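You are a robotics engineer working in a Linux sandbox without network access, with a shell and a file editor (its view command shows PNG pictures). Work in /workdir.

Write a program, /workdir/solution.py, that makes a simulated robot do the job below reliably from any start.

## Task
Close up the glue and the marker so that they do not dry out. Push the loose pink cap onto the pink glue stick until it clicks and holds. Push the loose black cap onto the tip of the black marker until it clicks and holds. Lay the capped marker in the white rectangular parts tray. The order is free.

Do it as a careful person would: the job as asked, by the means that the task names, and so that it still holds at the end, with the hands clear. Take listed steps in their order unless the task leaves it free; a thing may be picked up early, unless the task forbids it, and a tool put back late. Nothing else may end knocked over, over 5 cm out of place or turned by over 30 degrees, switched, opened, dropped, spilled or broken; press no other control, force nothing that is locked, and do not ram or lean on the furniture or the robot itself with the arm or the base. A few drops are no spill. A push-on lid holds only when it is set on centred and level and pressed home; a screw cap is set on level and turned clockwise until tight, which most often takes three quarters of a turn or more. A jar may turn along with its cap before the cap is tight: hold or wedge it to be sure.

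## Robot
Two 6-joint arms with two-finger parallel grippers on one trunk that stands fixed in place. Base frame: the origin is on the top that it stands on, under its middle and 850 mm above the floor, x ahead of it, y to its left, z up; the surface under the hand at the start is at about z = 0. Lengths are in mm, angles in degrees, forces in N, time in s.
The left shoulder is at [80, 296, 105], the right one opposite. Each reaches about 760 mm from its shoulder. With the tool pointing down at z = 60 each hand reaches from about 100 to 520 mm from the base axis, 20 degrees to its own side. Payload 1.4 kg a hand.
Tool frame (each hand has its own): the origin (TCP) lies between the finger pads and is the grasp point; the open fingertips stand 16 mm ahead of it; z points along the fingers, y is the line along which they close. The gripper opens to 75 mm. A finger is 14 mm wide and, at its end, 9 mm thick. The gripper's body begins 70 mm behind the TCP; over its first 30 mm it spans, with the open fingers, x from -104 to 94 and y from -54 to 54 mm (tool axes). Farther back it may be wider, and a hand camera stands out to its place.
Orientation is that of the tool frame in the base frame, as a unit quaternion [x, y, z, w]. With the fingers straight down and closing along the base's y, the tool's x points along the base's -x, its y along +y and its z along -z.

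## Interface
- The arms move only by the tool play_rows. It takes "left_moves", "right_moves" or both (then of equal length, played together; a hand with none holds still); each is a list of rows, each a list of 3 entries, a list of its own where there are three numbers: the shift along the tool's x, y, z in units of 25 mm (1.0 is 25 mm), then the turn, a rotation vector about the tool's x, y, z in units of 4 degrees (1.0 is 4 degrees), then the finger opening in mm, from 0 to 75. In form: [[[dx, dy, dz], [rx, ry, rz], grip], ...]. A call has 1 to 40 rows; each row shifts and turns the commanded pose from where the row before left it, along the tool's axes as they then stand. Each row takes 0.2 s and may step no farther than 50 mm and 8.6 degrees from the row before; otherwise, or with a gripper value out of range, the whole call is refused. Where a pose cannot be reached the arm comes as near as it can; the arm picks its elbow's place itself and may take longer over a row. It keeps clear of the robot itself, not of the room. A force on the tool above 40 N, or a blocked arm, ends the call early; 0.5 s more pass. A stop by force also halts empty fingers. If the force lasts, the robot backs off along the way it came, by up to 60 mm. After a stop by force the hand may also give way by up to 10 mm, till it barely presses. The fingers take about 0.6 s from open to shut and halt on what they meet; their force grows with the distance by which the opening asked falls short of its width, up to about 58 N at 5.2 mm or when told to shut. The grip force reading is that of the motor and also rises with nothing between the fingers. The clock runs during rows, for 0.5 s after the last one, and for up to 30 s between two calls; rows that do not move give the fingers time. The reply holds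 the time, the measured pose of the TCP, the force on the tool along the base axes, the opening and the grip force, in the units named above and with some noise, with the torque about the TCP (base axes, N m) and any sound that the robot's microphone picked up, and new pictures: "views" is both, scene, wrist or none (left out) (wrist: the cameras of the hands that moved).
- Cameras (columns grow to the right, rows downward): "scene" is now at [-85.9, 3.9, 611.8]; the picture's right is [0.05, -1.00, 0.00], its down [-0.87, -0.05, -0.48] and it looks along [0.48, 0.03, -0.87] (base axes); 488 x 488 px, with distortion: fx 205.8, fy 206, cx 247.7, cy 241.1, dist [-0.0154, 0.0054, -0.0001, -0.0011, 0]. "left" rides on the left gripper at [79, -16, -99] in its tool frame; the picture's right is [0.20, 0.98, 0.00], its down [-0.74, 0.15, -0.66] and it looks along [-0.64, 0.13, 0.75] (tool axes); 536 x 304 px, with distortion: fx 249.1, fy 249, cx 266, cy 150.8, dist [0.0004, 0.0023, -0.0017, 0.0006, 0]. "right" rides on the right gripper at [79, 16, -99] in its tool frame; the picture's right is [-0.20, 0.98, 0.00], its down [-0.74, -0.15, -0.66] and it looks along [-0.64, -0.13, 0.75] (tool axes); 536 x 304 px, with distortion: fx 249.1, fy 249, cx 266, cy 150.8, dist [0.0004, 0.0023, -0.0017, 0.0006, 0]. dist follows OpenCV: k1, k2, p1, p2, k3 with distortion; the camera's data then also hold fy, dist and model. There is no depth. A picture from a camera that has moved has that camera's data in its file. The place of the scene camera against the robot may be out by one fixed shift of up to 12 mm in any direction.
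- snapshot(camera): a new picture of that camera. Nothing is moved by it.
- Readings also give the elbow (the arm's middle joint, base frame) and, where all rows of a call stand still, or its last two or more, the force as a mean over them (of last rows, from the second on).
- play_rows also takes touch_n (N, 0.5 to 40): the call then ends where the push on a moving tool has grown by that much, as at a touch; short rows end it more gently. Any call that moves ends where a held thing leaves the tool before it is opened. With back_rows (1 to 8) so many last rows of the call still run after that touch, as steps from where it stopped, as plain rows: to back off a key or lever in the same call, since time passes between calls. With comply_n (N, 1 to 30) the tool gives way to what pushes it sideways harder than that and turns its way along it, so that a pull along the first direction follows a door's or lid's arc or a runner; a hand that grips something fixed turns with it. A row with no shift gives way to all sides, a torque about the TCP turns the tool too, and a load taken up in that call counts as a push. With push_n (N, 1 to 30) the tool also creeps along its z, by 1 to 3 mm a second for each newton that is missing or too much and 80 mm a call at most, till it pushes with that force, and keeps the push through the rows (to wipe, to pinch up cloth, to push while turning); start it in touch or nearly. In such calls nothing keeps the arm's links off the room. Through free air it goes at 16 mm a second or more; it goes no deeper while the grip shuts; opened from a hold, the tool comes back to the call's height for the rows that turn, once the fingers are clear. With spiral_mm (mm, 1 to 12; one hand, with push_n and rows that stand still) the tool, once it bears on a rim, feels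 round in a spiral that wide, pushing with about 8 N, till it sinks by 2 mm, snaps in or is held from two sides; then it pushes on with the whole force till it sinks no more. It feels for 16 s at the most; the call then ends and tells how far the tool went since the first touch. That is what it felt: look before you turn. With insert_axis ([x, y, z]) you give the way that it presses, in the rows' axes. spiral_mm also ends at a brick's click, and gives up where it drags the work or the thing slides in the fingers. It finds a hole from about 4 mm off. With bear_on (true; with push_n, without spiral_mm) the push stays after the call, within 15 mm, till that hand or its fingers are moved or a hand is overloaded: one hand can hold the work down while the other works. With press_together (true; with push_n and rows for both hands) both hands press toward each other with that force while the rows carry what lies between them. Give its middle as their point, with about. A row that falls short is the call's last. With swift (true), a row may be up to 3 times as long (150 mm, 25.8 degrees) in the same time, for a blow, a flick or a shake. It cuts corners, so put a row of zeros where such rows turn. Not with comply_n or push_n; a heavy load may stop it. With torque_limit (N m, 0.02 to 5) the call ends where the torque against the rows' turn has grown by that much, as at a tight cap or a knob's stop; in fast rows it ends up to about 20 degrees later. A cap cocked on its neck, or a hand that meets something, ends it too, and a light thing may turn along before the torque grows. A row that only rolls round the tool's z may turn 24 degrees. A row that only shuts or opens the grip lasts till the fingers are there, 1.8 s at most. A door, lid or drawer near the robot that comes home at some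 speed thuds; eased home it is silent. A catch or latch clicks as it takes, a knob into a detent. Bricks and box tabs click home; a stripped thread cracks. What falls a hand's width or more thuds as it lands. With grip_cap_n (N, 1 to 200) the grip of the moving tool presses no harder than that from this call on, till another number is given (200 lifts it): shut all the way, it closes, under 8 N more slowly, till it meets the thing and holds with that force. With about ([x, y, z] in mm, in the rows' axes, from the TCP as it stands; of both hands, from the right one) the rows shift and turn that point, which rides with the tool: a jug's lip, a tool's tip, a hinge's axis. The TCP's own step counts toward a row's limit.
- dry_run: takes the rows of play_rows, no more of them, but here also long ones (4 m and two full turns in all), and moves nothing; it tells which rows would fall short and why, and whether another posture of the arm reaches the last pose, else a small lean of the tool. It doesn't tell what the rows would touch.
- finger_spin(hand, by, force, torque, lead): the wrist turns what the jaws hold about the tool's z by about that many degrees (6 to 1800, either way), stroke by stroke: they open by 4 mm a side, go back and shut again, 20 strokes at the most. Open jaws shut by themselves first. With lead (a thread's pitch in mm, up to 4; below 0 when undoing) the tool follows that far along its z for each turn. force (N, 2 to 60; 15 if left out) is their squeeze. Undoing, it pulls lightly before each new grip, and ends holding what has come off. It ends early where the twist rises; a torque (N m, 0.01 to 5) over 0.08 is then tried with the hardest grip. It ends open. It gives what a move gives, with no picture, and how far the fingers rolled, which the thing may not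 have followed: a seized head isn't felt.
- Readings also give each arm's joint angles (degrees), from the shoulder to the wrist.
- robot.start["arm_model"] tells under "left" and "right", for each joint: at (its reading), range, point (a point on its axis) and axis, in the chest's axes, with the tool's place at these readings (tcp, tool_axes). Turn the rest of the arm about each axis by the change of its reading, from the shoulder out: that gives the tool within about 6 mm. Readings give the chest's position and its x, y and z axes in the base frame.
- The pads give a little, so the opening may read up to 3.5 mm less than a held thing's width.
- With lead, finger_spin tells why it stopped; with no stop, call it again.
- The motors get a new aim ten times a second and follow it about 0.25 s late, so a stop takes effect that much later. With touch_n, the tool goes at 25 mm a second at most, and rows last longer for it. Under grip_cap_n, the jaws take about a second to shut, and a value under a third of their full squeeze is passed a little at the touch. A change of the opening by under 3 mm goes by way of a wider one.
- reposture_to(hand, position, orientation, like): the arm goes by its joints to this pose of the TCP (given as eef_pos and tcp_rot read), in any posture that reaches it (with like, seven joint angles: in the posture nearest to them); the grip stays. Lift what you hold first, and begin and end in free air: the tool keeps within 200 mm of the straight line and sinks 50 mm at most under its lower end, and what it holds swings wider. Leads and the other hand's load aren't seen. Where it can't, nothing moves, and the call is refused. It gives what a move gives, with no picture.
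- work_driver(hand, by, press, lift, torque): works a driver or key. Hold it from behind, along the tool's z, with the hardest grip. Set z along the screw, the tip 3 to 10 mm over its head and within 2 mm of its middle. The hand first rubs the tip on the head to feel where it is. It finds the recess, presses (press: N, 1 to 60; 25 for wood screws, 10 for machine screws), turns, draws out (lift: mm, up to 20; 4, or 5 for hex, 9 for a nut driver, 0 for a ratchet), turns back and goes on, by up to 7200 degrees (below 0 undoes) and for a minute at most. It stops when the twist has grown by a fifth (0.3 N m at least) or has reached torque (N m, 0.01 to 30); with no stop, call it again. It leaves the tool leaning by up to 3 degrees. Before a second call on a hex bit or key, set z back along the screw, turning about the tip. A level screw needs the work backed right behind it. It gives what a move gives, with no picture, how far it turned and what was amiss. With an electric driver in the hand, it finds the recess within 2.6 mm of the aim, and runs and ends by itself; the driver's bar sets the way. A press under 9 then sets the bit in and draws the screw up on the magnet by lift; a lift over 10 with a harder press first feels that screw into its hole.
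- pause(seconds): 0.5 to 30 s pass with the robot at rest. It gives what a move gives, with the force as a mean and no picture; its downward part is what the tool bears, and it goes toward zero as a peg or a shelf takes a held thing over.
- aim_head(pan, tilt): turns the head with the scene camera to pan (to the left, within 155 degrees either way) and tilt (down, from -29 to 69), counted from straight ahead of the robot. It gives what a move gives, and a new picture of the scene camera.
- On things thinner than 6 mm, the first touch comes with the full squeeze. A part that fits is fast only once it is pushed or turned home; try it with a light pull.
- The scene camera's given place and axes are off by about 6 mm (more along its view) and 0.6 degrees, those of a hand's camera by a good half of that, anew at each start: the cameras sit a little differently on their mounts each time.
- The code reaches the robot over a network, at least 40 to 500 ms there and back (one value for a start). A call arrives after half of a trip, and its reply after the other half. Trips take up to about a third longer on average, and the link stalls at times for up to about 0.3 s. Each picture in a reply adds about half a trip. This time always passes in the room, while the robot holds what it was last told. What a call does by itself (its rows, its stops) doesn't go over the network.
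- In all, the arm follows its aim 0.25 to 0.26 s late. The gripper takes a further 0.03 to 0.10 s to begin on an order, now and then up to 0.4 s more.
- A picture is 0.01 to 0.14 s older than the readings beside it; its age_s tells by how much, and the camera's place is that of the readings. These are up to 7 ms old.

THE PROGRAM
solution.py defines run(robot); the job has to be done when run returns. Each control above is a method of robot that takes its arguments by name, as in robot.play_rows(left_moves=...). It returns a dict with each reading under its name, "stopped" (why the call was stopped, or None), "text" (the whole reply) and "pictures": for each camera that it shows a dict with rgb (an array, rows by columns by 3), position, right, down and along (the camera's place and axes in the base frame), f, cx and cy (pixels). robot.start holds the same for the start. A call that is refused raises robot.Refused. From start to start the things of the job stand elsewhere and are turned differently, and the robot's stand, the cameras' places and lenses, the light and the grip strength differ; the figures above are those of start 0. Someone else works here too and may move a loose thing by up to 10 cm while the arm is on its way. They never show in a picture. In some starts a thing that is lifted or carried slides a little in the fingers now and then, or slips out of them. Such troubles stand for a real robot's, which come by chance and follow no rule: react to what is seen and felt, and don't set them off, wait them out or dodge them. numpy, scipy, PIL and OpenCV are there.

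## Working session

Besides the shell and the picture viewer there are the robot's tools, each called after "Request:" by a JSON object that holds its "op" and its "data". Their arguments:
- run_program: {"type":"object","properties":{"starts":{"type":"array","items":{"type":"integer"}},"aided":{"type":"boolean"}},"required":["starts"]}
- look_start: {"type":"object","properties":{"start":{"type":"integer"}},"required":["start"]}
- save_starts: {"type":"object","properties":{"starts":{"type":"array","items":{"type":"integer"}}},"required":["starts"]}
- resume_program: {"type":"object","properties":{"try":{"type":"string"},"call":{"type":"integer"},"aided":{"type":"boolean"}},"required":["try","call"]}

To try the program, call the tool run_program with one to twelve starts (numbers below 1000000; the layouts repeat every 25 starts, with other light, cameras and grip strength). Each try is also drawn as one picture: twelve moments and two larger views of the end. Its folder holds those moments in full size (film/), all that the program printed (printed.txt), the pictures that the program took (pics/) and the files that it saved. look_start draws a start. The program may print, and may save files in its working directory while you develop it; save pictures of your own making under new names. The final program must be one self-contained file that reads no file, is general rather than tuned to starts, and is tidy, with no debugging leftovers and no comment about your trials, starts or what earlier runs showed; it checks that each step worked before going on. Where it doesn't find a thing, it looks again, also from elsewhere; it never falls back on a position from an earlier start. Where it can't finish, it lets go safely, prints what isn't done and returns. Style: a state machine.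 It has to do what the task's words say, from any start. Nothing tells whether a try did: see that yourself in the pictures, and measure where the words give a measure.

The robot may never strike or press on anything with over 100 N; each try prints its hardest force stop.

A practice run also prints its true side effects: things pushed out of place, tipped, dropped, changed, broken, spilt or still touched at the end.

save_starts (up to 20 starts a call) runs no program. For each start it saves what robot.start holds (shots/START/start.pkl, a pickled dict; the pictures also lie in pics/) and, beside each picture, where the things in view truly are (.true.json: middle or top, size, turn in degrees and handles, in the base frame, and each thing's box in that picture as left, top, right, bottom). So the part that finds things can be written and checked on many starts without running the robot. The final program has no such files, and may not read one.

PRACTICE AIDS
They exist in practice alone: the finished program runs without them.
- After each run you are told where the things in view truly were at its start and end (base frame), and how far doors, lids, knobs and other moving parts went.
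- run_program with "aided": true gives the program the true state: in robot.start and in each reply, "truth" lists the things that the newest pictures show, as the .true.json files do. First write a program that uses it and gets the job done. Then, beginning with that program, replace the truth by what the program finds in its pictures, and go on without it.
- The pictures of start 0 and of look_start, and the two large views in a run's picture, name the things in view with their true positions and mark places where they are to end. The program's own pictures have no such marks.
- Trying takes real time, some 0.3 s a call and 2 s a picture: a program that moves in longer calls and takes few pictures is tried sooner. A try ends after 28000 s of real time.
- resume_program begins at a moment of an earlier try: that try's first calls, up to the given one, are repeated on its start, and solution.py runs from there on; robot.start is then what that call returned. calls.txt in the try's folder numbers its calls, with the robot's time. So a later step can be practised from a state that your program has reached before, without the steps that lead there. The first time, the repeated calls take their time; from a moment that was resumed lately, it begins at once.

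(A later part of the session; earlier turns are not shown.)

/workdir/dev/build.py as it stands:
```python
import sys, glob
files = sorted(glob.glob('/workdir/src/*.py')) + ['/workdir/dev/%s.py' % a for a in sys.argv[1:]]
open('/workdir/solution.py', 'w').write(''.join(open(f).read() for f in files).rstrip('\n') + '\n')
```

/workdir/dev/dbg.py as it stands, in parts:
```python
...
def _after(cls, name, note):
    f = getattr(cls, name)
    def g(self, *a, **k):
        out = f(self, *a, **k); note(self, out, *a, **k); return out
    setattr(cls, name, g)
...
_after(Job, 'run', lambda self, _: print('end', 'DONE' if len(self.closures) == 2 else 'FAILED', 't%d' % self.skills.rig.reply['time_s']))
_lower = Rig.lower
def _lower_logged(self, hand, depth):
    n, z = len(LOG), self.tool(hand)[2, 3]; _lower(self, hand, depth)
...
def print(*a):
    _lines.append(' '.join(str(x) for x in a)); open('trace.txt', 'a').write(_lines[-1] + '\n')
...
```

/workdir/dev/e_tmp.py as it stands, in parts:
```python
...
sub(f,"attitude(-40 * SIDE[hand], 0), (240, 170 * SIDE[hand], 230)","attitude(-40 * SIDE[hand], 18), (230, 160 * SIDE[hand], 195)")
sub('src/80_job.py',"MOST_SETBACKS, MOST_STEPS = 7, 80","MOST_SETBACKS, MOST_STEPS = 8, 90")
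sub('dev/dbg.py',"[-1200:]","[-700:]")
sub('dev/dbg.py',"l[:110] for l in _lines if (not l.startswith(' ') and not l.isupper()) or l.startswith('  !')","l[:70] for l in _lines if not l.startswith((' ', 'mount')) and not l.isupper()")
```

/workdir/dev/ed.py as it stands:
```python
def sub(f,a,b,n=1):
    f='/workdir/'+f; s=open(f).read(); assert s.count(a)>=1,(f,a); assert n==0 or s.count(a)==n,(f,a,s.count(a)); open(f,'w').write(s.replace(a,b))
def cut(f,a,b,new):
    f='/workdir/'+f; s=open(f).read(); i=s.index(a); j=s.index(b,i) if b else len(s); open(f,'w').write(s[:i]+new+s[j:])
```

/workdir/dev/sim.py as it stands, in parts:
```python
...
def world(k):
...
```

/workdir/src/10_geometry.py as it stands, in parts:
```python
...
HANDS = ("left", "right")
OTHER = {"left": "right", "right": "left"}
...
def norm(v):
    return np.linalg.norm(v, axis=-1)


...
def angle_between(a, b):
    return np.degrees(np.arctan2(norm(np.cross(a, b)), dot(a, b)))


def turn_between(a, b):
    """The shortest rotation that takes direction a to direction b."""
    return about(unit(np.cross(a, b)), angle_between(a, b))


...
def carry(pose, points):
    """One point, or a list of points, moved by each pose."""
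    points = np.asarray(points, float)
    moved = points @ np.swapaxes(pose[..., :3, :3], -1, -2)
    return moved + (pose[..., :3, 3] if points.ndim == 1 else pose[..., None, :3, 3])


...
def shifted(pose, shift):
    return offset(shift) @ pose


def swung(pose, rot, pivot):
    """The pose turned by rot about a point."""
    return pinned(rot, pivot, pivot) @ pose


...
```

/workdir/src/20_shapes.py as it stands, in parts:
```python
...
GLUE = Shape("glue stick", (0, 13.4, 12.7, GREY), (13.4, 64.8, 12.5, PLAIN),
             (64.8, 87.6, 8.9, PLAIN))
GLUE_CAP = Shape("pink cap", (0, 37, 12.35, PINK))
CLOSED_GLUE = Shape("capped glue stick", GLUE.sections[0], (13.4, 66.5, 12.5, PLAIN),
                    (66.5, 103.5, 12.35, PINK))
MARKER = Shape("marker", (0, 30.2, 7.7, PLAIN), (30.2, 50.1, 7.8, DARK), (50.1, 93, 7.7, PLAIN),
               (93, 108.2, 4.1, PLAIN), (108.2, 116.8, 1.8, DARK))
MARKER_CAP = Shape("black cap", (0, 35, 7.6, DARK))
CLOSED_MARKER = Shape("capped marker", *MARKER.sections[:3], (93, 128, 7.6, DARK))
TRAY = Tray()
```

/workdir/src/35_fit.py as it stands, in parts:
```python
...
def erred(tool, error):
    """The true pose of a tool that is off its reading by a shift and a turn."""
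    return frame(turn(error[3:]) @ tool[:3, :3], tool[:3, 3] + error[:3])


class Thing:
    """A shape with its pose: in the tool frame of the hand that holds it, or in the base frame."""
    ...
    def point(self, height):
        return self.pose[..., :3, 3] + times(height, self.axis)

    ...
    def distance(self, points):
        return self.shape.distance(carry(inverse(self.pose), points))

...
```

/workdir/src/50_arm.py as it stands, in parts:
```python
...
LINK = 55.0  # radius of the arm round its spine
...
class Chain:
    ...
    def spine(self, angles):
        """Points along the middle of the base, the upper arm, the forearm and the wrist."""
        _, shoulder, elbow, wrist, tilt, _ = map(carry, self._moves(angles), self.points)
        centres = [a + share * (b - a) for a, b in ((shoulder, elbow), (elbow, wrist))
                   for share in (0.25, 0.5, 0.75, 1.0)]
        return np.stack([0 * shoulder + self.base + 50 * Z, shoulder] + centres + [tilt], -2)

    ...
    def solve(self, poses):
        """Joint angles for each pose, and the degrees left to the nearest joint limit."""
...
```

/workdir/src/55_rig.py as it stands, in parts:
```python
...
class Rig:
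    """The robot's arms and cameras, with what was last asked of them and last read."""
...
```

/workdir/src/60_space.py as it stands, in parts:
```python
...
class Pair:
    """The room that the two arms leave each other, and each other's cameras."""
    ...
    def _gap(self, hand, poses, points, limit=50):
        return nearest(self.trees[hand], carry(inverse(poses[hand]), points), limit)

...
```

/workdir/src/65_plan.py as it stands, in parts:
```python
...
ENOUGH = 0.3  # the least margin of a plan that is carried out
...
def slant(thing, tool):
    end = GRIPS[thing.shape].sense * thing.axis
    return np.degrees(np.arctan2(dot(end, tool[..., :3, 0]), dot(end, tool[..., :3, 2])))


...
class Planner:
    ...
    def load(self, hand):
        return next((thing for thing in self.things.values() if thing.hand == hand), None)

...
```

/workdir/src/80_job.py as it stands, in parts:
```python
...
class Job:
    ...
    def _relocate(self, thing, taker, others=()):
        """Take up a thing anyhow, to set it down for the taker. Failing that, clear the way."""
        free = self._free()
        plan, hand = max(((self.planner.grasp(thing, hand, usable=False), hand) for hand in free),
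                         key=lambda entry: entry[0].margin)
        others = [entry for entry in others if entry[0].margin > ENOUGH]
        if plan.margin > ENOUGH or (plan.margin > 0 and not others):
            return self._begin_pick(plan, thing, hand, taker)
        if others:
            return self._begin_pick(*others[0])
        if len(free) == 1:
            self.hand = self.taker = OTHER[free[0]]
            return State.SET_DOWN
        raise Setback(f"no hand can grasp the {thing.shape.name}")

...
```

```bash
cd /workdir/dev; cat > t65.py <<'E'
from sim import *
SH={s.name:s for s in (GLUE,GLUE_CAP,MARKER,MARKER_CAP,CLOSED_GLUE,CLOSED_MARKER,TRAY)}
for run,k,n in eval(sys.argv[1]):
    rig,things,P,S,T=world(k)
    F=pickle.load(open(f'/workdir/runs/{run}_start{k}/fit{n:03d}.pkl','rb'))
    V={v['hand']:v for v in F['views']}; tools={h:erred(V[h]['tool'],F['out_errors'][h]) for h in HANDS}
    cap,body=[Thing(SH[a],tools[h]@p if h else p) for a,p,h in F['out']]; hand=F['out'][0][2]
    seat=66.5 if body.shape is GLUE else 93
    poses=dict(tools); poses[hand]=shifted(swung(tools[hand],turn_between(cap.axis,body.axis),cap.point(0)),body.point(seat)-cap.point(0))
    pair=Pair(rig,{h:V[h]['opening'] for h in HANDS}); ps={h:p[None] for h,p in poses.items()}
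    sp={h:c.spine(c.solve(ps[h])[0]) for h,c in rig.chains.items()}
    print(run,k,n,'hands',pair._gap('right',ps,carry(ps['left'],pair.trees['left'].data)),'spines',norm(sp['left'][:,None]-sp['right'][:,:,None]).min()-110,[pair._gap(h,ps,sp[OTHER[h]],100)-LINK for h in HANDS])
    print('   errors',F['out_errors'],'tilt',angle_between(cap.axis,body.axis).round(1),'slant',slant(Thing(cap.shape,F['out'][0][1]),np.eye(4)).round(),'stick tilt',angle_between(body.axis,Z).round(1), {h:poses[h][:3,3].round() for h in HANDS})
E
python tr.py 028 46 | grep -B0 "other" | cut -c1-200;  python tr.py 028 51 | grep "other" | cut -c1-200; python t65.py "[('030',55,57),('030',55,64),('030',60,103)]"; grep -n -B14 "each other's way" /workdir/runs/030_start55/trace.txt | head -18 | cut -c1-200
```

```text
MEET | plan 1.0 [([202.,89.,140.]),([251.,-3.,162.])] [30] #41 SLIDE_ON | !! the hands are in each others way #44 RECOVER <s CM0.76(501,-3 ax0.4,0.9)>
MEET | plan 0.44 [([319.,-59.,87.]),([218.,-36.,117.])] [41,101] #9 SLIDE_ON | !! the hands are in each others way #10 RECOVER <s>
030 55 57 hands [20.23] spines 34.19469204508147 [array([-1.87]), array([45.])]
   errors {'left': array([ 3.89,  0.99, -1.76,  6.03,  0.42,  0.65]), 'right': array([ -3.62, -10.21,   2.58,   2.94,  -1.82,  -0.25])} tilt 3.0 slant 29.0 stick tilt 0.2 {'left': array([128.,  91., 131.]), 'right': array([181.,  -5.,  99.])}
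030 55 64 hands [4.44] spines 75.72546025067962 [array([45.]), array([45.])]
   errors {'left': array([ 3.22,  5.23, -3.91,  2.35, -1.59,  1.9 ]), 'right': array([-1.23, -5.86,  2.29, -1.67, -2.08, -1.11])} tilt 2.0 slant 30.0 stick tilt 0.4 {'left': array([ 62.,  45., 106.]), 'right': array([184.,  -6.,  99.])}
030 60 103 hands [26.69] spines 50.67524121462583 [array([5.82]), array([45.])]
   errors {'left': array([-1.61, -6.09,  9.69, -1.54,  1.32, -2.5 ]), 'right': array([  1.27, -13.75,  -4.95,  -1.22,   1.1 ,   1.87])} tilt 2.0 slant 29.0 stick tilt 0.1 {'left': array([116., -60., 152.]), 'right': array([ 165., -141.,  101.])}
147-  mouth [88.7  1.8  0.7]
148-  fit 54 ['pink cap', 'glue stick'] 4 r0:0.98/45 l1:0.86/147 r1:0.91/93 l0:1.00/41 l[ 5.3  4.8 -5.   3.5  1.3  1.5] r[-1.1 -6.3  3.4 -0.  -1.2 -0.6] 1.4s
149-  mouth [89.5  5.3  1.3]
150-  fit 55 ['pink cap', 'glue stick'] 4 r0:0.91/43 l1:0.89/162 r1:0.93/100 l0:0.83/35 l[ 3.3  8.4 -8.1  1.9  0.3  1.1] r[-1.7 -6.6  2.5 -0.2 -1.2 -0.2] 1.9s
151-  mouth [92.4  0.9  1.6]
152-  fit 56 ['pink cap', 'glue stick'] 4 r0:0.89/42 l1:0.90/163 r1:0.90/97 l0:0.81/35 l[ 4.   8.8 -8.1  1.9  0.3  0.4] r[-2.  -7.   2.5 -0.2 -1.1  0.4] 2.6s
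153-  mouth [92.4  0.9  1.6]
154-  creep 91.6 1.3
155-  creep 89.4 2.1
156-  creep 88.9 1.0
157-  creep 88.4 3.8
158-  creep 88.6 3.0
159-  fit 57 ['pink cap', 'glue stick'] 4 r0:0.98/45 l1:0.85/139 r1:0.95/88 l0:0.88/37 l[ 3.9  1.  -1.8  6.   0.4  0.6] r[ -3.6 -10.2   2.6   2.9  -1.8  -0.3] 2.5s
160-  mouth [88.8  1.1  3. ]
161:SLIDE_ON: the hands are in each other's way
--
178-  mouth [90.3  2.3  2.4]
179-  creep 90.5 0.4
```

```bash
cd /workdir/dev; sed -n 128,205p /workdir/runs/030_start55/trace.txt | cut -c1-200 | sed "s/\['pink cap', 'glue stick'\]//" | paste -sd' ' | sed 's/  */ /g; s/ fit/\nfit/g'
```

```text
 plan 1.0 [array([123., 90., 133.]), array([196., -2., 163.])] [29]
fit 49 45 r0:0.74/35 l1:0.85/154 r1:0.92/36 l0:0.80/36 l[ 6.9 16.6 -17.8 -2. -2.6 2.2] r[ 7.1 -2.6 3.2 -1.3 -2.3 -0. ] 5.9s mouth [134.8 13.4 2.9] SLIDE_ON
fit 50 4 r0:0.98/44 l1:0.83/151 r1:0.93/101 l0:0.98/42 l[ 7.7 7.9 -10.1 1.3 0. 3.1] r[ 4.7 -5.2 2.2 0.3 -2.1 -1.5] 2.5s mouth [99.2 2.6 1.6]
fit 51 4 r0:0.98/45 l1:0.88/161 r1:0.92/99 l0:0.95/40 l[10.2 4.9 -6.4 3.1 1.3 1.7] r[ 2.6 -5.3 2.4 0.1 -1.6 -0.4] 1.5s mouth [94.1 0.8 0.6] creep 91.6 1.1
fit 52 4 r0:0.94/44 l1:0.90/163 r1:0.92/99 l0:0.81/34 l[ 5.8 9.3 -8. 1.8 0.2 1.1] r[ 1.4 -6.3 2.9 -0.2 -1.2 0. ] 0.7s mouth [92. 0.7 1.4] creep 90.7 1.6 creep 89.2 1.3 creep 89.2 1.3 creep 89.5 0.6 creep 89.1 0.5 creep 88.5 1.3 creep 88.3 1.8
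fit 53 4 r0:0.98/45 l1:0.87/132 r1:0.90/85 l0:0.90/38 l[ 6.5 4.8 -6.1 3.2 0.9 1.2] r[-0.7 -5.9 3.3 0.3 -1.8 -0.2] 2.1s mouth [88.7 1.8 0.7]
fit 54 4 r0:0.98/45 l1:0.86/147 r1:0.91/93 l0:1.00/41 l[ 5.3 4.8 -5. 3.5 1.3 1.5] r[-1.1 -6.3 3.4 -0. -1.2 -0.6] 1.4s mouth [89.5 5.3 1.3]
fit 55 4 r0:0.91/43 l1:0.89/162 r1:0.93/100 l0:0.83/35 l[ 3.3 8.4 -8.1 1.9 0.3 1.1] r[-1.7 -6.6 2.5 -0.2 -1.2 -0.2] 1.9s mouth [92.4 0.9 1.6]
fit 56 4 r0:0.89/42 l1:0.90/163 r1:0.90/97 l0:0.81/35 l[ 4. 8.8 -8.1 1.9 0.3 0.4] r[-2. -7. 2.5 -0.2 -1.1 0.4] 2.6s mouth [92.4 0.9 1.6] creep 91.6 1.3 creep 89.4 2.1 creep 88.9 1.0 creep 88.4 3.8 creep 88.6 3.0
fit 57 4 r0:0.98/45 l1:0.85/139 r1:0.95/88 l0:0.88/37 l[ 3.9 1. -1.8 6. 0.4 0.6] r[ -3.6 -10.2 2.6 2.9 -1.8 -0.3] 2.5s mouth [88.8 1.1 3. ] SLIDE_ON: the hands are in each other's way RECOVER SURVEY found scene [('capped marker', 0.94, [450.0, 106.0, 8.0], [0.4, 0.9, 0.0]), ('glue stick', 0.9, [199.0, -0.0, 44.0], [0.0, 0.0, 1.0]), ('tray', 0.89, [444.0, 108.0, 6.0], [0.0, 0.0, 1.0])] CHOOSE MEET plan 0.99 [array([ 59., 40., 111.]), array([199., -3., 164.])] [29]
fit 58 45 r0:0.98/46 l1:0.85/155 r1:0.66/64 l0:0.79/31 l[ 7.7 8.7 -16.4 0.9 -6.4 2.4] r[ 9.7 -2.2 3.4 -4.8 -2. -0.8] 9.1s
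fit 59 45 r0:0.98/46 l1:0.85/155 r1:0.66/64 l0:0.79/31 l[ 7.7 8.7 -16.4 0.9 -6.4 2.4] r[ 9.7 -2.2 3.4 -4.8 -2. -0.8] 8.6s mouth [133.5 16.7 5.5] SLIDE_ON
fit 60 4 r0:1.00/47 l1:0.85/155 r1:0.85/92 l0:0.90/45 l[12.9 8.1 -3.6 2.7 -1.2 0.6] r[ 4.7 -5.2 1.7 -0.3 -1.7 1.2] 1.6s mouth [100.2 0.7 3.3]
fit 61 4 r0:1.00/46 l1:0.88/160 r1:0.86/94 l0:0.86/42 l[ 8.6 6.6 -4.3 2.5 -1.6 1.4] r[ 2.7 -4.9 2.1 -2.4 -1.6 -0.2] 1.3s mouth [93.5 1. 1.4] creep 90.7 2.2
fit 62 4 r0:1.00/46 l1:0.89/149 r1:0.78/74 l0:0.78/39 l[ 8.6 8.9 -2.2 2.7 -0.9 -0.3] r[ 0.1 -5.4 1.5 -2. -1.4 2.5] 1.0s mouth [90.3 2.3 2.4] creep 90.5 0.4 creep 89.1 1.4 creep 89.1 1.2 creep 89.5 1.3 creep 89.5 0.7 creep 88.7 1.5 creep 89.1 0.9 creep 88.5 1.4 creep 88.2 2.4
fit 63 4 r0:1.00/47 l1:0.84/141 r1:0.87/87 l0:0.88/42 l[ 7.1 4. -0.9 3.7 -0.4 1.2] r[-2.4 -6.6 3.4 -0.4 -2. -0.6] 1.2s mouth [90.2 1.6 3.3]
fit 64 4 r0:0.98/46 l1:0.86/149 r1:0.86/90 l0:0.70/35 l[ 3.2 5.2 -3.9 2.4 -1.6 1.9] r[-1.2 -5.9 2.3 -1.7 -2.1 -1.1] 2.6s mouth [91.4 2.4 2. ] SLIDE_ON: the hands are in each other's way RECOVER SURVEY found scene [('capped marker', 0.94, [450.0, 106.0, 8.0], [0.4, 0.9, 0.0]), ('glue stick', 0.94, [199.0, -0.0, 44.0], [0.0, 0.0, 1.0]), ('tray', 0.89, [444.0, 108.0, 6.0], [0.0, 0.0, 1.0])] CHOOSE MEET plan 0.88 [array([184., 122., 147.]), array([195., -0., 164.])] [30] SET_DOWN plan 1.0 [243. 181. 33.] tilt 2.0 s29 lower 2.4 0.7 lower 1.5 1.1 lower 1.6 2.3 lower 3.2 1.2 lower 0.8 1.4
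```

```bash
cd /workdir/dev; sed -i "s/(0.5 if body.hand else [0-9.]*)/(0.5 if body.hand else 1.3)/" ../src/65_plan.py; cat > /tmp/e.py <<'E'
from ed import *
sub('src/80_job.py','''        others = [entry for entry in others if entry[0].margin > ENOUGH]
''','''        others = [entry for entry in others
                  if entry[0].margin > ENOUGH and thing.distance(entry[1].middle) < 130]
''')
sub('dev/dbg.py','''_lower = Rig.lower
''','''_after(Rig, 'steer', lambda self, m, *a, **k: m > 4.5 and print('  short', round(float(m), 1)))
_lower = Rig.lower
''')
E
PYTHONPATH=.:$PYTHONPATH python /tmp/e.py; python build.py dbg; awk 'length>100' ../src/*.py
```

```text
(no output)
```

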